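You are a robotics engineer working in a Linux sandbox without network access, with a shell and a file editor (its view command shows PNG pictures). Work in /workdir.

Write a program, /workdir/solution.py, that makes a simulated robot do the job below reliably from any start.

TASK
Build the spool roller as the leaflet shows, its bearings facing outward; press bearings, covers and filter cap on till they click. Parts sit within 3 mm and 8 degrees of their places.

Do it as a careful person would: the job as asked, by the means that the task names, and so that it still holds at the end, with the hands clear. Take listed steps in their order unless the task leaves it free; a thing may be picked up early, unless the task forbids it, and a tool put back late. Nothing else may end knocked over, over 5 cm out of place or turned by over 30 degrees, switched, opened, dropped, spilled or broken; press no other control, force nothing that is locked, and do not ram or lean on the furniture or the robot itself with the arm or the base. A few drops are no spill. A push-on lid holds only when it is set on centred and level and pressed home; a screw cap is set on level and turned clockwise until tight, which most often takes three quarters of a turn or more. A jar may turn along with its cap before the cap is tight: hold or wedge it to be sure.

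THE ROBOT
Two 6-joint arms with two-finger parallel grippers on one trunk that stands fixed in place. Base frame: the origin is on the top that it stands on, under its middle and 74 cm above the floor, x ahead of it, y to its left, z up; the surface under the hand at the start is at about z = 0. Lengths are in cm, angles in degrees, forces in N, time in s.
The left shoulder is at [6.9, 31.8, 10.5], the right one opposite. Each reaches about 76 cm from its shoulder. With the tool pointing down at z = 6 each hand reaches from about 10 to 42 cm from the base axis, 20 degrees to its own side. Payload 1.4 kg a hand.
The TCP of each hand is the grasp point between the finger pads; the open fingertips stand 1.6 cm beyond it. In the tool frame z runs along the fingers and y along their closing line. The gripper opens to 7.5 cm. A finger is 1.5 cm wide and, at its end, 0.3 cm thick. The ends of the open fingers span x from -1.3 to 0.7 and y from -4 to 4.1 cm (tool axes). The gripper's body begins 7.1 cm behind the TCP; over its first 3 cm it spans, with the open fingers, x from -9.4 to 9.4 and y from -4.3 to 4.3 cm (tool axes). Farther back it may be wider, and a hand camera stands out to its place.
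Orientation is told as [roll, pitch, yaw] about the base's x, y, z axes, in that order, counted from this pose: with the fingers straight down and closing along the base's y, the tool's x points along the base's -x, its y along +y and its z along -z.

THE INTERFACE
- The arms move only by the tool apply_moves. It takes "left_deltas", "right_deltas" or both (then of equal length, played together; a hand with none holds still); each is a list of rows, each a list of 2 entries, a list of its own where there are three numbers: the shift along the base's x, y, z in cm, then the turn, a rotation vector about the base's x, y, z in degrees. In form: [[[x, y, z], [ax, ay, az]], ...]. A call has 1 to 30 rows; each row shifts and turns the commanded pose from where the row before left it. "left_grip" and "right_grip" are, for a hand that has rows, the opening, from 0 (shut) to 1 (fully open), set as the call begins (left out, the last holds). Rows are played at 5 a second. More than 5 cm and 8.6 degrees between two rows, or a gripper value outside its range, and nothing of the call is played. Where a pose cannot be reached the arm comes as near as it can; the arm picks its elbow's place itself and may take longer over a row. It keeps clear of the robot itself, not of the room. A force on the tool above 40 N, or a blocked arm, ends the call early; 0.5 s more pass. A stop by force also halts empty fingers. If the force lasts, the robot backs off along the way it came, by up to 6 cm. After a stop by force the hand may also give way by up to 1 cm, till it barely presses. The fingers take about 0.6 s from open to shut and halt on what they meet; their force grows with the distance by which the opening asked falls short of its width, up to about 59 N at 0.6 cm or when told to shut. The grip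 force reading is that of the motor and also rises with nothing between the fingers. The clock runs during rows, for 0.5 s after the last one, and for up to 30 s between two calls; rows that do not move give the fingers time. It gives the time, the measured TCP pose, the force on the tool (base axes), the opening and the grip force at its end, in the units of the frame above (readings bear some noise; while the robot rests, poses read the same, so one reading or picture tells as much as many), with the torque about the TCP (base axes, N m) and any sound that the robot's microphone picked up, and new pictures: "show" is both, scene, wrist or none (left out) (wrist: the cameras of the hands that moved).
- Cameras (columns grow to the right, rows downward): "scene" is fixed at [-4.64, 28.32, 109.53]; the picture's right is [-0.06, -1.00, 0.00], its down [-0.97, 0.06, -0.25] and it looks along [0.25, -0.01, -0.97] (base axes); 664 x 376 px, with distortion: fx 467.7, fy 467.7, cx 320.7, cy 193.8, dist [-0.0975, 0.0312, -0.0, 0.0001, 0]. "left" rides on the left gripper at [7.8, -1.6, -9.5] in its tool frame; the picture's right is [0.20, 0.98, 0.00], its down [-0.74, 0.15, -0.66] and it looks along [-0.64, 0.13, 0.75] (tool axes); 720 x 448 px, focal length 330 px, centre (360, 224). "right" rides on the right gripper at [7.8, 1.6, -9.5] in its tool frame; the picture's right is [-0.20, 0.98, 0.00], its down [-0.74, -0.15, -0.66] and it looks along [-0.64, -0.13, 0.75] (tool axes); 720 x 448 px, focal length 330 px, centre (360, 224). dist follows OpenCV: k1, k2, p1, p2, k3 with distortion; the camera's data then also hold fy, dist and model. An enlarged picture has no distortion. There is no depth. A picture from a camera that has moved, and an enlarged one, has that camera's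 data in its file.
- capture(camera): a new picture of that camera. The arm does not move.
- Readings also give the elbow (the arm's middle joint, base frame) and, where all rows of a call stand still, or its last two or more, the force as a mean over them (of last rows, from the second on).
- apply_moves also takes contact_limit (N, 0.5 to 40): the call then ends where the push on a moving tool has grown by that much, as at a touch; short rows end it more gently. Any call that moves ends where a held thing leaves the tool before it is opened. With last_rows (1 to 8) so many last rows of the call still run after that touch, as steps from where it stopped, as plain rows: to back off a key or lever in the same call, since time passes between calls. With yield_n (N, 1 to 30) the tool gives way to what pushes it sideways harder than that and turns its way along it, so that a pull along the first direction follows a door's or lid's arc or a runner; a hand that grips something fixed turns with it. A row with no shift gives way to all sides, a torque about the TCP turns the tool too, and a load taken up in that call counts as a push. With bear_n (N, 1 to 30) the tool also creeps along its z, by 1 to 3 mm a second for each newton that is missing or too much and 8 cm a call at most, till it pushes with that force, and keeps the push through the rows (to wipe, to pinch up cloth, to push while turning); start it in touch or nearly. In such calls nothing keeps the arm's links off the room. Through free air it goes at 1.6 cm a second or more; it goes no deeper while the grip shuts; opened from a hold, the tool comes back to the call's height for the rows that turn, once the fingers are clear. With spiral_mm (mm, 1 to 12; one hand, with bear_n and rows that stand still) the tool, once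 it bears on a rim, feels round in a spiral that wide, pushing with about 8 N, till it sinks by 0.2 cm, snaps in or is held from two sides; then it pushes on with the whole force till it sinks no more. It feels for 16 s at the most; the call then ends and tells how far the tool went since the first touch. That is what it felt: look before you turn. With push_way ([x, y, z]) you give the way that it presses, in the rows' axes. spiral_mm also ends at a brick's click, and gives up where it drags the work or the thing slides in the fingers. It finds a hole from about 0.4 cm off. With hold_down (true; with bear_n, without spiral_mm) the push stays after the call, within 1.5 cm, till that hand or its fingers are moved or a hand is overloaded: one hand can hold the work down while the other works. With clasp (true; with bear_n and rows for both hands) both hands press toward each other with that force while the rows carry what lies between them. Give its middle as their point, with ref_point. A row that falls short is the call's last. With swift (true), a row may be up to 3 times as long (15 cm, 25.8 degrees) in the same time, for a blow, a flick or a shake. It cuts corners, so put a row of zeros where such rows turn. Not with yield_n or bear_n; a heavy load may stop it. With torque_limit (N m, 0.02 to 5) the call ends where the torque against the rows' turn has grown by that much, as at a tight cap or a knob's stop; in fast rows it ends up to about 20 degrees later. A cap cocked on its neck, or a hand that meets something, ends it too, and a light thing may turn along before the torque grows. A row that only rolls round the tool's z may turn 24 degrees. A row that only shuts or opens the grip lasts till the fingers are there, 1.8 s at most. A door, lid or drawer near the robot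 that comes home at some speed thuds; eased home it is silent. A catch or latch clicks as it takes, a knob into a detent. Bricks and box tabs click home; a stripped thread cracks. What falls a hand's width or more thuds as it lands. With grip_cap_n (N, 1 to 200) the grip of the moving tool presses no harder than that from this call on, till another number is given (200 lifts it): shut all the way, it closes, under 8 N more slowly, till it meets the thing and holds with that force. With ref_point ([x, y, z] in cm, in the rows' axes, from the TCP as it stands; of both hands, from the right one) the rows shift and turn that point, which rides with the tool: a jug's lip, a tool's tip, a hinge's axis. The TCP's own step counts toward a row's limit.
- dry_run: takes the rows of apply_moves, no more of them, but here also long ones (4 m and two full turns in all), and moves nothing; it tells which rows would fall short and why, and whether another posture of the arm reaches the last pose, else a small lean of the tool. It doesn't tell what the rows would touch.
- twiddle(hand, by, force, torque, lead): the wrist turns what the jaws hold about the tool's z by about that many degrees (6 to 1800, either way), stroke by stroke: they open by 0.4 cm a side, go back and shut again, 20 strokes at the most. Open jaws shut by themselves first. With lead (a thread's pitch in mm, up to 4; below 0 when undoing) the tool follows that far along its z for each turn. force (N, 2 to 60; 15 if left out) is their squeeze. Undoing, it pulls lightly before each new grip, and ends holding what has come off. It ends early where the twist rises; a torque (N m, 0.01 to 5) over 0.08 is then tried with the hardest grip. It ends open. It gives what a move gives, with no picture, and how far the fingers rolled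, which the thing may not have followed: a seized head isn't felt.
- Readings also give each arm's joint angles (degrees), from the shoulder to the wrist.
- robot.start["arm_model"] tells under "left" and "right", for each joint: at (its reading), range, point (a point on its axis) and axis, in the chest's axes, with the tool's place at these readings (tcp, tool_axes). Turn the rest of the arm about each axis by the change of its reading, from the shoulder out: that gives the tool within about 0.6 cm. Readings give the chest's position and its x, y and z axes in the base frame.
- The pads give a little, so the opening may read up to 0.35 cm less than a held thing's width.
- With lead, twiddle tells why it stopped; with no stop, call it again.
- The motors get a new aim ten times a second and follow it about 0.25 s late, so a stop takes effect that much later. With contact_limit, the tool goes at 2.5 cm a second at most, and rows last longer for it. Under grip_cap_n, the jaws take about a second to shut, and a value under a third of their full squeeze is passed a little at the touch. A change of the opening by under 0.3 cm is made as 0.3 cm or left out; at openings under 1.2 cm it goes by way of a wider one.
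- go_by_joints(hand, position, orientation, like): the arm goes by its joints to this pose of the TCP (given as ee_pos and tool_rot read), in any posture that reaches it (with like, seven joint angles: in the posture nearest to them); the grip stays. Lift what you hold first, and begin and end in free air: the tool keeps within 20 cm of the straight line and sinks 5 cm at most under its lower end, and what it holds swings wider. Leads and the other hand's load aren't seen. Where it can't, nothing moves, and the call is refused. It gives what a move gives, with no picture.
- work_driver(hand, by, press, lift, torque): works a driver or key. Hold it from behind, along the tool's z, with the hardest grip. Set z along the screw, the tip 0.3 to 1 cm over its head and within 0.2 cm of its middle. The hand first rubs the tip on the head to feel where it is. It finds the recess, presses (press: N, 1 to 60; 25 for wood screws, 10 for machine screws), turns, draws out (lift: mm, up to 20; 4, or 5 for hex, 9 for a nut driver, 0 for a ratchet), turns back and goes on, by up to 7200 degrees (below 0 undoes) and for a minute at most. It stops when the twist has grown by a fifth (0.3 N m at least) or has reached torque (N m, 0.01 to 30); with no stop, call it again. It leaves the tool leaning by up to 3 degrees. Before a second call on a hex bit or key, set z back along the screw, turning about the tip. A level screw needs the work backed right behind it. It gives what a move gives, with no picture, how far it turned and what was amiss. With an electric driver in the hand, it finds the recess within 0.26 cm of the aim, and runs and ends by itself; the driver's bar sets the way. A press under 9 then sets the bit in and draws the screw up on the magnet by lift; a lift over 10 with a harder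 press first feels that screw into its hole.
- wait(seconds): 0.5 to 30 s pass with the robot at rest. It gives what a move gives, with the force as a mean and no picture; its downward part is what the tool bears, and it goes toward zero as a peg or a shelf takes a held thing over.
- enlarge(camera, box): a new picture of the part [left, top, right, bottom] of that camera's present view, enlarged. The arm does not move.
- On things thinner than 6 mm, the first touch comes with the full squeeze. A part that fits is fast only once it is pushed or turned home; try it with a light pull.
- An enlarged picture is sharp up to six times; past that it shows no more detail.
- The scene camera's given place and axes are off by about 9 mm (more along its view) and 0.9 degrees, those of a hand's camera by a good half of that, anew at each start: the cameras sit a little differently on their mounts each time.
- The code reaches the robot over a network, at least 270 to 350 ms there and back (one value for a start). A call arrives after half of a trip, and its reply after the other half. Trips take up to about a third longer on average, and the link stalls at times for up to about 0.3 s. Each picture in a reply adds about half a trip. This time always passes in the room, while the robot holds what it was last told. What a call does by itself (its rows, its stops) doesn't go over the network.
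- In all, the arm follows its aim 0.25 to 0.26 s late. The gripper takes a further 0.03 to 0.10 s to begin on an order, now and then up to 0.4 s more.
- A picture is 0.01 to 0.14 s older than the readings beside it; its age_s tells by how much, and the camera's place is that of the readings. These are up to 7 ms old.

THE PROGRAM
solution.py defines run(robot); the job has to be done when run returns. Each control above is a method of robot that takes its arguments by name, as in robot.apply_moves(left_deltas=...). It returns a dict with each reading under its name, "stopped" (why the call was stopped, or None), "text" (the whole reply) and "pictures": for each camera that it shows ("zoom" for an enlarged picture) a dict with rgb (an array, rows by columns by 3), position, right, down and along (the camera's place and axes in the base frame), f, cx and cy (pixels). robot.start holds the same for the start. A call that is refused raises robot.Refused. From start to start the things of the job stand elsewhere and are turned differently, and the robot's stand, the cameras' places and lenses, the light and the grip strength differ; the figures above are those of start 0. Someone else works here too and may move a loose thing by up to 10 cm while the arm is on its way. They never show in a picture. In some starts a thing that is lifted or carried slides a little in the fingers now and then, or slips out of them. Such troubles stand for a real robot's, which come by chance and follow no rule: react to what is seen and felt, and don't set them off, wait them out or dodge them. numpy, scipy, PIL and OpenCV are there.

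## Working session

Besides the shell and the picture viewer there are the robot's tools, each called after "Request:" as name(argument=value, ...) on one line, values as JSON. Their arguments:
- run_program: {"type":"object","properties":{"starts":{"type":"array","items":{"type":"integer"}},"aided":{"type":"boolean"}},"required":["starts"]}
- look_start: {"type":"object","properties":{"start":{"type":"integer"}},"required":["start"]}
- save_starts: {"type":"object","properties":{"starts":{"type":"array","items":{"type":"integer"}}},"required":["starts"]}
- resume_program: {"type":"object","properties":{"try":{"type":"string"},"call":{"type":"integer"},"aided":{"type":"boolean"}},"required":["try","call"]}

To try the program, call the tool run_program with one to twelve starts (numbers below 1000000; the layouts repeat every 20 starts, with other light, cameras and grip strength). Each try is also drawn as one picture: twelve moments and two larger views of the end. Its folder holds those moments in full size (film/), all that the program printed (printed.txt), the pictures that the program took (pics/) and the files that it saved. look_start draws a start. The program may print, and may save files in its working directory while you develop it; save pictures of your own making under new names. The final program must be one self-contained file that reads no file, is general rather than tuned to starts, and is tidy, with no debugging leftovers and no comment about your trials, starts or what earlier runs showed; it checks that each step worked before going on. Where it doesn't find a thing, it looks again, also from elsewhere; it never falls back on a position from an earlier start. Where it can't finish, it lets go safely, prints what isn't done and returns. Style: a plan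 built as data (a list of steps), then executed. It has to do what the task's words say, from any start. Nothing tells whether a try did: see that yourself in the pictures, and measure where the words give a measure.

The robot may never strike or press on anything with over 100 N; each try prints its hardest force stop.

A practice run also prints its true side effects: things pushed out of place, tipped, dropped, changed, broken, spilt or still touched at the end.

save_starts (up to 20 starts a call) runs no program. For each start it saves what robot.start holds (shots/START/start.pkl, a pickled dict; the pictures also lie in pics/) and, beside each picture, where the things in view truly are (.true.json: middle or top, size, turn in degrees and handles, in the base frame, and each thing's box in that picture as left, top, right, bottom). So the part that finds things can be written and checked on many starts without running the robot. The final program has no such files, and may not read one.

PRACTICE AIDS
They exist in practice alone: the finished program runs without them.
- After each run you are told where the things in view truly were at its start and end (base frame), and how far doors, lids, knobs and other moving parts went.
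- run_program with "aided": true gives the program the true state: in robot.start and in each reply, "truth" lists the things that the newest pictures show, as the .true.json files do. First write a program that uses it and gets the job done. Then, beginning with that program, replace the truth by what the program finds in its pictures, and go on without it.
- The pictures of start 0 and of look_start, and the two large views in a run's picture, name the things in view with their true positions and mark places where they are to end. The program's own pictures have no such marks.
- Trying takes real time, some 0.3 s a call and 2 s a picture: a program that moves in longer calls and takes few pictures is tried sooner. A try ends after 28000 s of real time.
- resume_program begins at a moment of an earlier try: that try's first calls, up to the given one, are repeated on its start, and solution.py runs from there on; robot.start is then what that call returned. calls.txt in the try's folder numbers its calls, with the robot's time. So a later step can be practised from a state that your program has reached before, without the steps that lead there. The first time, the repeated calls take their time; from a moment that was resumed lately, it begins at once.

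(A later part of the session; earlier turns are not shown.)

```bash
cd /workdir && cat src/70_fetch.py
```

```text
# ---------------------------------------------------------------- fetching a part

SPINS = [spin(yaw * Z) for yaw in range(0, 360, 2)]
FLIPS = SPINS + [turned @ spin(180 * X) for turned in SPINS]
# The turns that leave a part as it is.
ALIKE = {"cheek": SPINS[:1], "cover": SPINS[::90], "bearing": FLIPS, "plug": FLIPS, "cup": SPINS, "cap": SPINS}


def nearest_alike(kind, where, wanted):
    """Of the poses at which the part looks as it does at `where`, the one turned most like `wanted`."""
    options = where @ np.array(ALIKE[kind])
    return options[(options[:, :3, :3] * wanted[:3, :3]).sum((1, 2)).argmax()]


def sight(hand, thing, slack):
    """Finds anew where a thing is."""
    where, sure = follow(hand.look(thing.outline, 0.5 + 2 * slack[0]), thing.kind, thing.where, slack)
    if sure < SURE:
        raise Setback(f"the {thing.kind} is not where it was")
    thing.where = nearest_alike(thing.kind, where, thing.where)


def held_form(hand):
    """The name and the pose, in tool axes, of the shape that the load has. Felt is squashed between the pads."""
    if hand.load.kind == "plug":
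        return "pinched plug", frame(hand.held[:3, 3], Y, hand.held[:3, 2])
    return hand.load.kind, hand.held


def sight_held(hand):
    """Finds how the load sits in the fingers. It can only slide and swing between the pads."""
    thing, (form, at) = hand.load, held_form(hand)
    thing.where = hand.tool @ hand.held
    picture = hand.look(thing.outline, 0.8)
    pads = hand.tool @ frame(Z, Y, (Z - hand.lens.eye[:3, 3]) * [1, 0, 1])     # its z is the way of the view
    where, sure = locate(picture, form, hand.tool @ at, (0.15, 0.04, 0, 1, 0, 1), pads)
    for swing in (0, 0, -15, 15, -35, 35):
        if sure < 0.55:
            guess = pads @ spin(swing * Y) @ inv(pads) @ hand.tool @ at
            slid, surer = locate(picture, form, guess, (0.4, 0.04, 0.3, 1, 8, 1), pads)
            if surer > sure + 0.08:
                where, sure = slid, surer
    if sure < 0.2:
        raise Setback(f"the {thing.kind} does not show in the {hand.side} hand")
    thing.where = nearest_alike(thing.kind, where, thing.where)
    hand.held = inv(hand.tool) @ thing.where


def sight_offered(hand, thing, slack):
    """Finds anew where the thing is that the other hand holds out. Each camera shows the other's fingers."""
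    giver = hand.other
    anchor, middle = giver.tool @ giver.held, apply(thing.where @ inv(giver.held), TIP)
    picture = hand.look(np.r_[thing.outline, [middle]], 2.5 + 2 * slack[0])
    tips = apply(anchor @ inv(thing.where), [middle, apply(hand.tool, TIP), apply(hand.tool, -2 * Z)])
    back = LookBack(giver.look(tips, 2 + 2 * slack[0]).behind([(SHAPES[thing.kind], anchor)]), anchor,
                    fingers_shape(hand.width), hand.tool)
    form, at = held_form(giver)
    both = [(SHAPES[form], inv(giver.held) @ at), (fingers_shape(giver.width), inv(giver.held))]
    results = []
    for guess in [thing.where] + other_guesses(picture, both, thing.where, 4 * slack[0], 8):
        if len(results) < 3 or max(result.match for result in results) < 0.78:
            results.append(fit(picture, both, guess, slack, back=back))
    where, match, _ = max(results, key=lambda result: result.match)
    if match < 0.6:
        raise Setback(f"the {hand.side} camera does not show the {thing.kind} in the other hand")
    thing.where = where


def take(hand, thing, number, sighting):
    """Brings the open fingers round the thing, steering by the camera, and shuts them."""
    grasp = GRASPS[thing.kind][number]
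    hand.bench.failed[thing.kind, hand.side, number] += 1
    hand.travel(backed(thing.where @ grasp.tool, BACK_OFF), grasp.gap)
    sighting(hand, thing, (1.2, 5))
    for distance, tolerance in ((2.2, np.full(3, 0.4)), (0, np.array([0.2, 0.25, 0.12]))):
        hand.way_back = [backed(thing.where @ grasp.tool, BACK_OFF)]
        for _ in range(3):
            hand.settle(backed(thing.where @ grasp.tool, distance), 0.7 * tolerance)
            sighting(hand, thing, (tolerance[0], 3))
            miss = step_between(pose(), inv(hand.tool) @ backed(thing.where @ grasp.tool, distance))
            if size(miss[:3] / tolerance) < 1 and size(miss[3:]) < 5:
                break
        if size(miss[:3] / tolerance) > 2.5:
            raise Setback(f"the {hand.side} hand does not get to the {thing.kind}")
    hand.grip(0, FITS[thing.kind].squeeze)
    if not max(0.15, grasp.width - 0.5) < hand.width < grasp.width + 0.25:
        hand.grip(grasp.gap)
        raise Setback(f"the fingers did not close on the {thing.kind} as they should")
    if hand.other.load:
        with suppress(Setback):
            sighting(hand, thing, (0.2, 2))
    slip = step_between(inv(grasp.tool), inv(hand.tool) @ thing.where) * [1, 0, 1, 0, 1, 0]
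    hand.load, hand.held, hand.grasp, hand.way_back = thing, nudged(inv(grasp.tool), slip), number, []
    hand.bench.failed[thing.kind, hand.side, number] -= 1


def let_go(hand, opening):
    hand.load, hand.way_back = None, [backed(hand.aim, BACK_OFF)]
    hand.grip(opening)
    hand.back_out()


def pick_up(hand, thing, number):
    hand.other.park()
    take(hand, thing, number, sight)
    hand.bench.loose.remove(thing)
    hand.glide(pose(BACK_OFF * Z) @ hand.aim, 1)
    sight_held(hand)


def hand_over(giver, number):
    taker, thing = giver.other, giver.load
    giving, taking = GRASPS[thing.kind][giver.grasp], GRASPS[thing.kind][number]
    grasps = {giver.side: giving._replace(tool=inv(giver.held)), taker.side: taking}
    meeting, cost = find_meeting(thing.kind, grasps, giver.bench.boxes())
    if cost == np.inf:
        raise Setback("there is no room to change hands")
    taker.park()
    giver.travel(meeting @ inv(giver.held))
    sight_held(giver)
    take(taker, thing, number, sight_offered)
    let_go(giver, giving.gap)
    giver.park()
    sight_held(taker)


def set_down(hand):
    """Lays the load on a free patch of the bench."""
    thing, bench = hand.load, hand.bench
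    hand.other.park()
    spots = np.array([(x, y, 1, 0) for x in (13, 15, 17) for y in range(-6, 15, 2)], float)
    spot = spots[np.minimum(gap_to_boxes(spots, bench.boxes()[1:]), 9).argmax(), :2]
    tool = pointing_down((*spot, 0), -80 * SIDE[hand.side])
    tool[2, 3] = 3 - carried(tool, hand.balls())[:, 2].min()
    hand.travel(tool)
    hand.glide(pose(-5 * Z) @ hand.aim, 0.2, contact_limit=5)
    thing.where = hand.tool @ hand.held
    bench.loose.append(thing)
    let_go(hand, hand.width + 1.2)


def check_hold(hand):
    """A load that cannot be made out in the fingers is laid down, to be picked up afresh."""
    try:
        sight_held(hand)
    except Setback:
        set_down(hand)
        raise


def vantage(hand, place):
    """The cost and the pose of the hand's best view of this place, just ahead of its fingers."""
    room, options = hand.room(hand.bench.boxes(), alone=True), [(np.inf, None)]
    outward = turn(heading(place - shoulder(hand.side)) * Z)
    for lean in (0, 12, 25, 40, -15, -30):
        for roll in (0, -45, 45, -90, 90):
            tool = backed(pose(place, outward @ turn(-lean * Y)) @ pointing_down((0, 0, 0), roll), 9)
            joints = joints_for(hand.side, tool)
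            if joint_room(joints).min() > 3 and room(joints) > 1:
                options.append((abs(lean) / 5 + abs(roll) / 45 + 3 * max(0, 3.5 - room(joints))
                                + 1.5 * RANDOM.random() + 2 * (hand.side == "left"), tool))
    return min(options, key=lambda option: option[0])


def examine(bench, thing):
    """Has a close look where the thing is believed to be. Gives what it finds of that kind, with its exact pose."""
    place = thing.place * [1, 1, 0] + 2 * Z
    _, tool, hand = min(((*vantage(hand, place), hand) for hand in bench.hands.values()), key=lambda view: view[0])
    if tool is not None:
        hand.other.park()
        hand.travel(tool, 1.5)
    bench.loose.remove(thing)
    seen = bench.scan(hand) if tool is not None else []
    for new in sorted(seen, key=lambda new: size(new.place - place)):
        if new.kind == thing.kind and size(new.place - place) < 5:
            picture = hand.look(new.outline, 1.2)
            results = [identify(picture, new.kind, patch, at, 2) for patch, at in patches(picture, new.kind)
                       if size(at - new.place) < 3.5] + [locate(picture, new.kind, new.where, (0.4, 8))]
            new.where, new.sure = max(results, key=lambda result: result[1])
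            if new.sure > 0.4:
                return new
            bench.loose.remove(new)
    bench.vain_looks.append(thing)
    return None


def find(bench, kind):
    """A loose thing of this kind. If none is where it was seen, the hands look round for it."""
    def promise(thing):
        return thing.sure - 0.15 * sum(old.kind == kind and size(old.place - thing.place) < 3
                                       for old in bench.vain_looks)

    for _ in bench.look_round():
        for _ in range(6):
            known = [thing for thing in bench.loose if thing.kind == kind and promise(thing) > SURE]
            thing = known and examine(bench, max(known, key=promise))
            if thing:
                return thing
    raise DeadEnd(f"no {kind} is to be seen")


def reach_cost(side, tool):
    """What it costs to come down to this pose of the tool and to leave it again."""
    lean = angle(tool[:3, 2], -Z)
    room = joint_room(joints_for(side, np.array([tool, backed(tool, BACK_OFF), pose(BACK_OFF * Z) @ tool]))).min()
    return lean / 3 + max(0, 15 - room) if lean < 45 and room > 3 else np.inf


def picks_for(bench, thing):
    """The holds with which the thing can be picked up, each with its cost."""
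    picks, boxes = [], bench.boxes(thing)[1:]
    for side in SIDE:
        for number, grasp in enumerate(GRASPS[thing.kind]):
            tool = thing.where @ grasp.tool
            if reach_cost(side, tool) < np.inf:
                balls = arm_balls(side, joints_for(side, tool), hand_balls(grasp.gap))
                gap = gap_to_boxes(balls, boxes).min()
                if gap > -0.2 and (balls[:, 2] - balls[:, 3]).min() > thing.outline[:, 2].min() - 0.3:
                    tight = 3 * max(0, 3 - gap) + 40 * max(0, 0.5 - gap) + 8 * max(0, 3 - own_gap(balls))
                    picks.append((grasp.cost + reach_cost(side, tool) + tight, (side, number)))
    return picks


def mounting(bench, step, grasp):
    """The cost and the pose of the left hand's best way to hold a part at its seat with this grasp."""
    turns = ALIKE[step.kind][::len(ALIKE[step.kind]) // 90 and 15 or 1]
    tools = [bench.base @ step.seat @ turned @ grasp.tool for turned in turns]
    options = [(reach_cost("left", tool) + abs(joints_for("left", tool)[5]) / 20, tool) for tool in tools
               if angle(tool[:3, 2], -bench.base[:3, 2]) < 5]
    return min(options, key=lambda option: np.nan_to_num(option[0], nan=np.inf), default=(np.inf, None))


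def sits_well(hand):
    """Whether the load is still held as its grasp has it, so that the fingers won't be in the way."""
    slip = step_between(inv(GRASPS[hand.load.kind][hand.grasp].tool), hand.held)
    deeper = {"bearing": 0.19, "cup": 0.4, "plug": 0.6}.get(hand.load.kind, 0.9)
    return slip[2] > -deeper and abs(slip[0]) < 1.5 and size(slip[3:]) < 25


def fetch(bench, step):
    """Gets a part into the left hand, held so that it can be put in."""
    grasps, route = GRASPS[step.kind], []

    @lru_cache(None)
    def mounting_cost(side, number):
        return mounting(bench, step, grasps[number])[0] if side == "left" else np.inf

    def toll(hold):
        return sum(count * (8 + 4 * (number == hold[1])) for (kind, side, number), count in bench.failed.items()
                   if kind == step.kind and side == hold[0] and grasps[number].name == grasps[hold[1]].name)

    def ready(holds):
        return mounting_cost(*holds[-1]) if len(holds) > bool(holder) else np.inf

    def upright(holds):
        return 0 if len(holds) > 1 and angle(grasps[holds[-1][1]].tool[:3, 2], -Z) < 5 else np.inf

    for _ in range(4):
        holder = next((hand for hand in bench.hands.values() if hand.load), None)
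        if holder:
            if not route:
                check_hold(holder)
            if mounting_cost(holder.side, holder.grasp) < np.inf and sits_well(holder):
                return
            thing, starts = holder.load, [(0, (holder.side, holder.grasp))]
        else:
            thing = find(bench, step.kind)
            starts = picks_for(bench, thing)
        if not starts:
            bench.vain_looks.append(thing)
            raise Setback(f"the {step.kind} cannot be got at")
        boxes = bench.boxes(thing)
        route = (plan_route(step.kind, starts, toll, ready, boxes)
                 or plan_route(step.kind, starts, toll, upright, boxes) or [min(starts)[1]])
        if not holder:
            pick_up(bench.hands[route[0][0]], thing, route[0][1])
        for side, number in route[1:]:
            hand_over(bench.hands[OTHER[side]], number)
        if ready(route) == np.inf:
            set_down(bench.hands[route[-1][0]])
    raise Setback(f"the {step.kind} does not come to sit well in the fingers")
```

```bash
cd /workdir && cat src/80_mount.py src/90_run.py
```

```text
# ---------------------------------------------------------------- putting a part in its place

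STIFFNESS = 7.5     # N for each cm that the command lies beyond what the hand presses on


class Fitter:
    """Does one step of the plan, with the left hand."""

    def __init__(self, bench, step):
        self.bench, self.step, self.hand, self.fit = bench, step, bench.hands["left"], FITS[step.kind]
        self.upright = None            # the hand's pose at the seat
        self.clicks = bench.clicks     # how many were heard before the part went in

    @property
    def seat(self):
        """The part's place, upright even if its cheek leans."""
        home = self.bench.home_of(self.step)
        return self.bench.base @ frame(home[:3, 3], home[:3, 1], self.step.seat[:3, 2])

    @property
    def outward(self):
        return self.seat[:3, 1 if self.step.kind == "cheek" else 2]

    def tool_for(self, distance):
        """The pose of the hand that has the load this far out from its seat."""
        seat = nearest_alike(self.step.kind, self.seat, self.upright @ self.hand.held)
        return pose(distance * self.outward) @ seat @ inv(self.hand.held)

    def distance(self):
        return ((self.hand.tool @ self.hand.held)[:3, 3] - self.seat[:3, 3]) @ self.outward

    def sight(self, slack=(0.3, 2)):
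        """Finds anew where the base is, and all that is on it."""
        bench, before = self.bench, self.seat
        if not bench.find_base(self.hand.look_past_load(), slack):
            bench.base_lost = slack[0] > 1
            raise Setback("the base is not where it was")
        if size((self.seat - before)[:3, 3]) > 5 * slack[0]:
            raise Setback("the base has moved")

    def come_near(self):
        hand, distance = self.hand, self.fit.touch + 1.1
        hand.other.park()
        for _ in range(3):
            cost, self.upright = mounting(self.bench, self.step, GRASPS[self.step.kind][hand.grasp])
            hand.travel(pose(3.5 * Z) @ self.tool_for(distance))
            self.sight((1.2, 4))
            if size((hand.tool - self.tool_for(distance))[:2, 3]) < 3:
                break
        sight_held(hand)
        if not sits_well(hand):
            raise Setback(f"the {self.step.kind} has slid in the fingers")
        hand.way_back = [pose(3.5 * Z) @ self.tool_for(distance), self.tool_for(distance)]
        hand.glide(pose(2 * Z) @ self.tool_for(distance))
        hand.glide(self.tool_for(distance), 0.7)
        self.sight()

    def line_up(self, offset):
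        """Brings the load to just short of where it first touches."""
        hand, distance = self.hand, self.fit.touch + 0.35
        for _ in range(4):
            hand.settle(pose(offset) @ self.tool_for(distance), 0.08)
            self.sight()
            if size(np.cross((hand.tool - self.tool_for(distance))[:3, 3] - offset, self.outward)) < 0.12:
                break

    def is_in(self):
        if self.distance() > self.fit.near + 0.1:
            return False
        self.sight()
        aside = np.cross((self.hand.tool - self.tool_for(0))[:3, 3], self.outward)
        return self.distance() < self.fit.near and size(aside) < 0.8

    def feel_in(self):
        """Pushes the load lightly toward its seat and circles a little. What the camera tells least well is how far
        away things are, so further tries are spread along its view."""
        hand, outward = self.hand, self.outward
        view = self.seat[:3, 3] - (hand.tool @ hand.lens.eye)[:3, 3]
        across = unit(view - (view @ outward) * outward)
        for offset in (0, 0.25, -0.25, 0.5, -0.5):
            self.line_up(offset * across)
            start = hand.aim
            centre = pose((self.fit.aim - self.distance()) * outward) @ start
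            hand.glide(centre, 0.2)
            for radius in (0, 0.25, 0.4):
                if radius:
                    hand.play([nudged(centre, np.r_[radius * turn(a * outward) @ across,
                                                    5 * radius * np.sin(np.radians(2 * a)) * outward])
                               for a in range(0, 390, 30)] + [centre] * 2)
                if self.is_in():
                    return
            hand.glide(start, 0.4)
            self.sight()
        raise Setback(f"the {self.step.name} does not go in")

    def release(self):
        hand, step = self.hand, self.step
        where = pose(max(self.distance(), 0) * self.outward) @ self.seat if step.cheek else self.seat
        hand.glide(pose(((hand.tool - hand.aim)[:3, 3] @ self.outward) * self.outward) @ hand.aim)
        self.bench.fitted[step.name] = Thing(step.kind, inv(self.bench.base) @ where)
        let_go(hand, hand.width + (0.5 if step.cheek else 1.2))

    def over(self, height, outward=0.0):
        """The pose of the hand with its finger ends this far over the part's seat and this far outward of it."""
        up = self.bench.base[:3, 2]
        return frame(self.seat[:3, 3] + height * up + outward * self.outward, self.upright[:3, 1], -up) @ pose(-TIP)

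    def hover(self, height, outward, yaws, opening):
        """Goes to over the part, in the handiest of these yaws, and looks."""
        hand = self.hand
        hand.other.park()
        for slack in ((1.2, 4), (0.3, 2)):
            tools = [self.bench.base @ pointing_down(self.step.seat[:3, 3] + height * Z, yaw) for yaw in yaws]
            self.upright = min(tools, key=lambda tool: reach_cost("left", tool) - tool[:3, 0] @ self.outward)
            hand.travel(self.over(height + slack[1], outward), opening)
            self.sight(slack)
        hand.way_back = [self.over(height + 4, outward)]

    def pinch(self, attempt):
        """Squeezes part and cheek together: a cover by its rib, a bearing with a finger's end resting on the pin."""
        hand, is_bearing = self.hand, self.step.kind == "bearing"
        height, outward, width = (0.6, -0.05, 1.33) if is_bearing else (-0.3, -0.15, 2.6)
        self.hover(0.7, outward, (-90, 90), width + 2.1)
        hand.settle(self.over(height, outward), 0.12)
        if is_bearing:
            hand.glide(pose(-0.2 * self.outward) @ hand.aim, opening=width + 0.32)
            hand.glide(backed(hand.aim, -0.6 - 0.2 * (attempt % 3)), 0.2)
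        hand.grip(0)
        squeezed = hand.width
        hand.grip(width + 1.5)
        hand.back_out()
        if squeezed < width - 0.4:
            self.lose()

    def push_down(self, force):
        """Presses with the shut fingers on the part's top."""
        hand, height = self.hand, (SHAPES[self.step.kind].corners @ self.step.seat[2, :3]).max()
        self.hover(height, 0, (0,), 0.3)
        hand.settle(self.over(height + 0.9), 0.1)
        self.sight()
        hand.settle(self.over(height + 0.6), 0.1)
        hand.play([hand.aim] * 20, bear_n=force)
        hand.aim = backed(hand.tool, -force / STIFFNESS)
        hand.back_out()
        hand.aim = hand.tool

    def lose(self):
        thing = self.bench.fitted.pop(self.step.name)
        self.bench.loose.append(Thing(thing.kind, pose(self.seat[:3, 3] * [1, 1, 0] + Z)))
        raise Setback(f"the {self.step.name} has fallen off")

    def press_home(self):
        """Presses till the click is heard."""
        for attempt in range(4):
            if self.bench.clicks == self.clicks and self.step.cheek:
                self.pinch(attempt)
            elif self.bench.clicks == self.clicks:
                self.push_down(30)
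        if self.bench.clicks == self.clicks:
            raise Setback(f"the {self.step.name} does not click")
        self.bench.fitted[self.step.name].where = self.bench.home_of(self.step)

    def confirm(self):
        """Looks whether the part stands in its place."""
        bench, thing = self.bench, self.bench.fitted[self.step.name]
        self.sight()
        others = [(shape, bench.base @ at) for shape, at in bench.assembly() if at is not thing.where]
        picture = self.hand.look(apply(self.seat, SHAPES[thing.kind].corners)).behind(others)
        where, match, _ = fit(picture, [(SHAPES[thing.kind], pose())], bench.base @ thing.where, (0.1, 2))
        if match < 0.4:
            self.lose()

    def carry_out(self):
        self.bench.seek_base()
        if self.step.name not in self.bench.fitted:
            fetch(self.bench, self.step)
            self.come_near()
            self.clicks = self.bench.clicks
            self.feel_in()
            self.release()
        if self.fit.clicks:
            self.press_home()
        else:
            self.confirm()
        if self.step.kind == "cover":
            Fitter(self.bench, self.step.cheek).push_down(4)


# ---------------------------------------------------------------- the job

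TRIES = 14


def recover(bench):
    """Gets both hands into free air."""
    for hand in bench.hands.values():
        with suppress(Setback, bench.robot.Refused):
            hand.back_out()


def persist(bench, action):
    """Does the action, over again after each setback. Tells whether it worked."""
    bench.failed.clear()
    for _ in range(TRIES):
        try:
            action()
            return True
        except (Setback, bench.robot.Refused) as setback:
            print(f"Setback: {setback}")
            recover(bench)
        except DeadEnd as reason:
            print(f"Giving up: {reason}")
            break
    return False


def stand_clear(bench):
    for hand in bench.hands.values():
        if hand.load:
            set_down(hand)
        hand.park()


def run(robot):
    bench, to_do = Bench(robot), list(PLAN)
    if persist(bench, bench.survey):
        while to_do and persist(bench, Fitter(bench, to_do[0]).carry_out):
            print(f"Done: {to_do.pop(0).name}")
    persist(bench, lambda: stand_clear(bench))
    print("Not done: " + ", ".join(step.name for step in to_do) if to_do else "The spool roller is built.")
```

```bash
cd /workdir && cat src/10_geom.py src/20_mesh.py src/25_parts.py src/28_plan.py
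```

```text
"""Builds the spool roller in the order of its leaflet."""
import heapq
from collections import Counter, namedtuple
from contextlib import suppress
from copy import copy
from functools import lru_cache

import cv2
import numpy as np
from scipy.spatial.distance import cdist
from scipy.spatial.transform import Rotation

# ---------------------------------------------------------------- poses (cm, degrees)

X, Y, Z = np.eye(3)


def turn(vector):
    return cv2.Rodrigues(np.radians(np.asarray(vector, float)))[0]


def turn_of(matrix):
    return Rotation.from_matrix(matrix[:3, :3]).as_rotvec(degrees=True)


def pose(place=(0, 0, 0), axes=np.eye(3)):
    result = np.eye(4)
    result[:3, :3], result[:3, 3] = axes, place
    return result


def spin(vector):
    return pose(axes=turn(vector))


def inv(a):
    return pose(-a[:3, :3].T @ a[:3, 3], a[:3, :3].T)


def apply(a, points):
    return np.asarray(points, float) @ a[:3, :3].T + a[:3, 3]


def size(vector):
    return np.linalg.norm(vector, axis=-1)


def unit(vector):
    vector = np.asarray(vector, float)
    return vector / np.maximum(size(vector), 1e-12)[..., None]


def frame(place, y, z):
    """The pose at `place` whose z is as given and whose y is as near as can be."""
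    z = unit(z)
    x = unit(np.cross(y, z))
    return pose(place, np.column_stack([x, np.cross(z, x), z]))


def nudged(a, step):
    """Pose `a` shifted and turned about its own origin, along the outer axes."""
    return pose(a[:3, 3] + step[:3], turn(step[3:]) @ a[:3, :3])


def step_between(a, b):
    return np.r_[b[:3, 3] - a[:3, 3], turn_of(b[:3, :3] @ a[:3, :3].T)]


def angle(a, b):
    return np.degrees(np.arccos(np.clip(unit(a) @ unit(b), -1, 1)))


def turn_onto(a, b):
    """The least turn that takes direction `a` to direction `b`."""
    return turn(unit(np.cross(a, b)) * angle(a, b))


def heading(vector):
    return np.degrees(np.arctan2(vector[1], vector[0]))


# ---------------------------------------------------------------- shapes

class Shape:
    """A surface made of lofts. A loft is a list of closed, counter-clockwise outlines, from the bottom up."""

    def __init__(self, *lofts, paint=None):
        faces, normals, ends, sides = [], [], [], []
        for loft in lofts:
            a = np.array(loft, float)
            b = np.roll(a, -1, axis=1)
            n = unit(np.cross(b[1:] - a[:-1], a[1:] - b[:-1]))
            faces += [np.stack([a[:-1], b[:-1], b[1:]], 2), np.stack([a[:-1], b[1:], a[1:]], 2)]
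            normals += [n, n]
            ends += [np.stack([a[1:-1], b[1:-1]], 2), np.stack([a[:-1], a[1:]], 2)]
            sides += [np.stack([n[:-1], n[1:]], 2), np.stack([np.roll(n, 1, axis=1), n], 2)]
        faces = np.concatenate([f.reshape(-1, 3, 3) for f in faces])
        solid = size(np.cross(faces[:, 1] - faces[:, 0], faces[:, 2] - faces[:, 0])) > 1e-7
        self.faces = faces[solid]
        self.normals = np.concatenate([n.reshape(-1, 3) for n in normals])[solid]
        ends = np.concatenate([e.reshape(-1, 2, 3) for e in ends])
        sides = np.concatenate([s.reshape(-1, 2, 3) for s in sides])
        flatness = (sides[:, 0] * sides[:, 1]).sum(1)
        real = (flatness < 0.99999) & (size(ends[:, 1] - ends[:, 0]) > 1e-6)
        self.ends, self.sides, self.sharp = ends[real], sides[real], flatness[real] < 0.85
        self.paint = paint
        self.pieces = [np.reshape(loft, (-1, 3)) for loft in lofts]
        self.corners = np.concatenate(self.pieces)

    def facing(self, eye):
        return self.faces[((eye - self.faces[:, 0]) * self.normals).sum(1) > 1e-4]

    def hides(self, eye, points):
        """Which of the points lie behind this shape, seen from `eye` (all in the shape's frame)."""
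        f = self.facing(eye) - eye
        dual = np.cross(np.roll(f, -1, axis=1), np.roll(f, -2, axis=1))
        volume = (dual[:, 0] * f[:, 0]).sum(1)
        keep = np.abs(volume) > 1e-7
        dual = dual[keep] / volume[keep, None, None]
        a, b, c = ((points - eye) @ dual[:, k].T for k in range(3))
        return ((a > 0) & (b > 0) & (c > 0) & (a + b + c > 1.001)).any(1)

    def edge_marks(self, eye, spacing):
        """Evenly spaced marks on the creases and outlines that face `eye`: edge, share of its length, is outline."""
        front = ((eye - self.ends[:, :1]) * self.sides).sum(2) > 0
        outline = front[:, 0] != front[:, 1]
        edges = np.flatnonzero(outline | (self.sharp & front[:, 0]))
        rays = unit(self.ends[edges] - eye)
        length = size(rays[:, 1] - rays[:, 0])
        run = np.cumsum(length)
        marks = np.arange(spacing / 2, run.max(initial=0), spacing)
        k = np.searchsorted(run, marks)
        return edges[k], 1 - (run[k] - marks) / length[k], outline[edges[k]]

    def on_edges(self, edges, shares):
        a, b = self.ends[edges, 0], self.ends[edges, 1]
        return a + (b - a) * shares[:, None], unit(b - a)


def oblong(half_x, half_y, z, at=(0, 0), corner=0.0):
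    angles = np.radians(np.linspace(0, 90, 7 if corner > 0.5 else 4) if corner else [45.0])
    return [(at[0] + sx * (half_x - corner) + corner * np.cos(a + k * np.pi / 2),
             at[1] + sy * (half_y - corner) + corner * np.sin(a + k * np.pi / 2), z)
            for k, (sx, sy) in enumerate([(1, 1), (-1, 1), (-1, -1), (1, -1)]) for a in angles]


def closed(*outlines):
    first, last = (np.tile(np.mean(o, axis=0), (len(o), 1)) for o in (outlines[0], outlines[-1]))
    return [first, *outlines, last]


def block(half_x, half_y, low, high, at=(0, 0), corner=0.0):
    return closed(oblong(half_x, half_y, low, at, corner), oblong(half_x, half_y, high, at, corner))


def rounded_block(half_x, half_y, low, high, bevel, at=(0, 0), corner=0.0):
    corner = max(corner, 1.05 * bevel)
    steps = [(bevel * (1 - np.sin(a)), bevel * (1 - np.cos(a))) for a in np.radians([0, 30, 60, 90])]
    levels = [(inset, low + rise) for inset, rise in steps] + [(inset, high - rise) for inset, rise in steps[::-1]]
    return closed(*[oblong(half_x - inset, half_y - inset, z, at, corner - inset) for inset, z in levels])


def lathe(profile, at=(0, 0), facets=40):
    angles = np.arange(facets) * 2 * np.pi / facets
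    return [[(at[0] + r * np.cos(a), at[1] + r * np.sin(a), z) for a in angles] for r, z in profile]


# ---------------------------------------------------------------- the kit and the gripper, as shapes

PIN_X = 4.5          # a cheek's pins and a cover's holes, either side of the middle
PIN_TOP = 1.7        # from a cheek's mid-plane
SLOT_X, SLOT_Y, SLOT_TOP = 2.355, 2.8, 2.39
RING_Y, RING_TOP = -6.9, 4.59
TIP = np.array([0.05, 0.0, 1.55])     # between the ends of the fingers, in tool axes
# Sections through a finger: z, x of its straight and of its sloping edge, and inner and outer y beyond the opening.
FINGER = np.array([(-7.1, 0.69, -8.5, 0.4, 2.5), (-5.56, 0.69, -7.18, 0.347, 2.6), (-4.75, 0.68, -6.13, 0.295, 2.27),
                   (-1.22, 0.68, -2.98, 0.082, 0.777), (0.07, 0.66, -1.83, 0.003, 0.55),
                   (1.43, 0.65, -0.61, -0.002, 0.308), (1.55, 0.45, -0.41, 0.013, 0.212)])


def base_shape():
    slots = [[oblong(0.64 - inset, 2.835 - inset, z, (side * SLOT_X, SLOT_Y))
              for inset, z in [(-0.01, 1.001), (0, 1.001), (0, SLOT_TOP), (0.165, SLOT_TOP), (0.32, 2.235), (0.32, 1)]]
             for side in (-1, 1)]
    ring = lathe([(0.94, 3.62), (1.55, 3.62), (1.55, RING_TOP), (1.08, RING_TOP), (0.93, 4.44), (0.93, 3.62),
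                  (0.94, 3.62)], (0, RING_Y))
    post = block(0.88, 0.56, 0.9, RING_TOP, (0, -8.9))
    return Shape(rounded_block(4.94, 9.93, 0.28, 1, 0.12), post, ring, *slots, paint="base")


def cheek_shape():
    tab = closed(oblong(2.36, 0.16, -3.3), oblong(2.5, 0.298, -3.16), oblong(2.5, 0.298, -1.8))[:-1]
    pins = [lathe([(0.56, 0.29), (0.55, 0.29), (0.55, 0.35), (0.36, 0.35), (0.36, PIN_TOP - 0.16), (0.24, PIN_TOP),
                   (0, PIN_TOP)], (side * PIN_X, 0), 24) for side in (-1, 1)]
    return Shape(block(6.19, 1.69, -0.29, 0.29, (0, -0.1), 1.0), apply(spin([-90, 0, 0]), tab), *pins, paint="cheek")


def cover_shape():
    holes = [lathe([(0.44, 0.236), (0.43, 0.236), (0.43, -0.236), (0.44, -0.236)], (side * PIN_X, 0), 24)
             for side in (-1, 1)]
    rib = [oblong(2.77 + out, 0.59 + out, 0.236, corner=0.16 + out) for out in (0.01, 0)]
    rib += rounded_block(2.77, 0.59, 0, 1.07, 0.15, corner=0.16)[5:]
    return Shape(block(5.99, 1.385, -0.235, 0.235), rib, *holes, paint="cover")


def bearing_shape():
    half = [(0.4, 0.3), (0.45, 0.35), (0.6, 0.35), (0.6, 0.33), (0.92, 0.33), (0.92, 0.35), (1.1, 0.35)]
    return Shape(lathe([(r, -z) for r, z in half] + half[::-1] + [(0.4, -0.3)]))


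@lru_cache(None)
def hand_shape(opening):
    """Roughly, all of a hand that hides things: the fingers and the body behind them."""
    fingers = [closed(*[oblong((front - back) / 2, (outer - inner) / 2, z,
                               ((front + back) / 2, side * (opening + inner + outer) / 2))
                        for z, front, back, inner, outer in FINGER]) for side in (1, -1)]
    return Shape(*fingers, block(5.2, 3.6, -10, -7, (-4.3, 0)))


@lru_cache(None)
def fingers_shape(opening):
    """The free part of the fingers. Their edges are rounded, so only their outline shows."""
    def section(z, front, back, inner, outer):
        bevel = min(0.07, (outer - inner) / 4)
        return [(x, opening / 2 + y, z) for x, y in [
            (front - bevel, inner), (front, inner + bevel), (front, outer - bevel), (front - bevel, outer),
            (back + bevel, outer), (back, outer - bevel), (back, inner + bevel), (back + bevel, inner)]]

    finger = np.array(closed(*[section(*row) for row in FINGER[1:]])[1:])
    shape = Shape(finger, finger[:, ::-1] * [1, -1, 1])
    shape.sharp[:] = False
    return shape


PLUG = np.array(lathe([(0, -1.25), (0.87, -1.25), (1, -1.12), (1, 1.12), (0.87, 1.25), (0, 1.25)]))
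SHAPES = {
    "base": base_shape(),
    "cheek": cheek_shape(),
    "cover": cover_shape(),
    "bearing": bearing_shape(),
    "cup": Shape(lathe([(0, -1.35), (0.75, -1.35), (0.9, -1.2), (0.9, -0.35)]),
                 lathe([(0.9, -0.35), (1.4, -0.35), (1.4, 0.72), (1.26, 0.72), (1.26, 1.33), (1.1, 1.33), (1.1, 0),
                        (0, 0)]), paint="cup"),
    "plug": Shape(PLUG, paint="plug"),
    "pinched plug": Shape(PLUG * [1, 0.93, 1], paint="plug"),
    "cap": Shape(lathe([(0, 0.6), (1.3, 0.6), (1.3, -1.2), (1.55, -1.2), (1.55, 0.75), (1.0, 1.0), (0.5, 1.15),
                        (0, 1.2)]), paint="cap"),
}


# ---------------------------------------------------------------- the plan

# `seat` is the part's place in the base's frame; `cheek` is the step of the cheek whose pins take it, if any.
Step = namedtuple("Step", "name kind seat cheek", defaults=[None])

NEAR = Step("near cheek", "cheek", frame((-SLOT_X, SLOT_Y, 4.28), Z, -X))
FAR = Step("far cheek", "cheek", frame((SLOT_X, SLOT_Y, 4.28), Z, X))
PLAN = [
    NEAR,
    FAR,
    Step("first near bearing", "bearing", NEAR.seat @ pose((PIN_X, 0, 0.7)), NEAR),
    Step("second near bearing", "bearing", NEAR.seat @ pose((-PIN_X, 0, 0.7)), NEAR),
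    Step("near cover", "cover", NEAR.seat @ pose((0, 0, 1.32)), NEAR),
    Step("first far bearing", "bearing", FAR.seat @ pose((-PIN_X, 0, 0.7)), FAR),
    Step("second far bearing", "bearing", FAR.seat @ pose((PIN_X, 0, 0.7)), FAR),
    Step("far cover", "cover", FAR.seat @ pose((0, 0, 1.32)), FAR),
    Step("filter cup", "cup", pose((0, RING_Y, 4.94))),
    Step("felt plug", "plug", pose((0, RING_Y, 6.19))),
    Step("filter cap", "cap", pose((0, RING_Y, 6.86))),
]
STEP_NAMED = {step.name: step for step in PLAN}

# How a part goes in, by its distance from the seat: where it first touches, how far the hand aims,
# and how near it has to be before it is let go. `squeeze` is the grip in N.
Fit = namedtuple("Fit", "touch aim near squeeze clicks")
FITS = {
    "cheek": Fit(1.4, -0.5, 0.35, 40, clicks=False),
    "bearing": Fit(1.35, 0.25, 0.85, 30, clicks=True),
    "cover": Fit(0.6, -0.4, 0.42, 40, clicks=True),
    "cup": Fit(1.0, -0.4, 0.3, 15, clicks=False),
    "plug": Fit(1.35, 0.0, 0.6, 4, clicks=False),
    "cap": Fit(1.6, -0.1, 0.5, 20, clicks=True),
}
```

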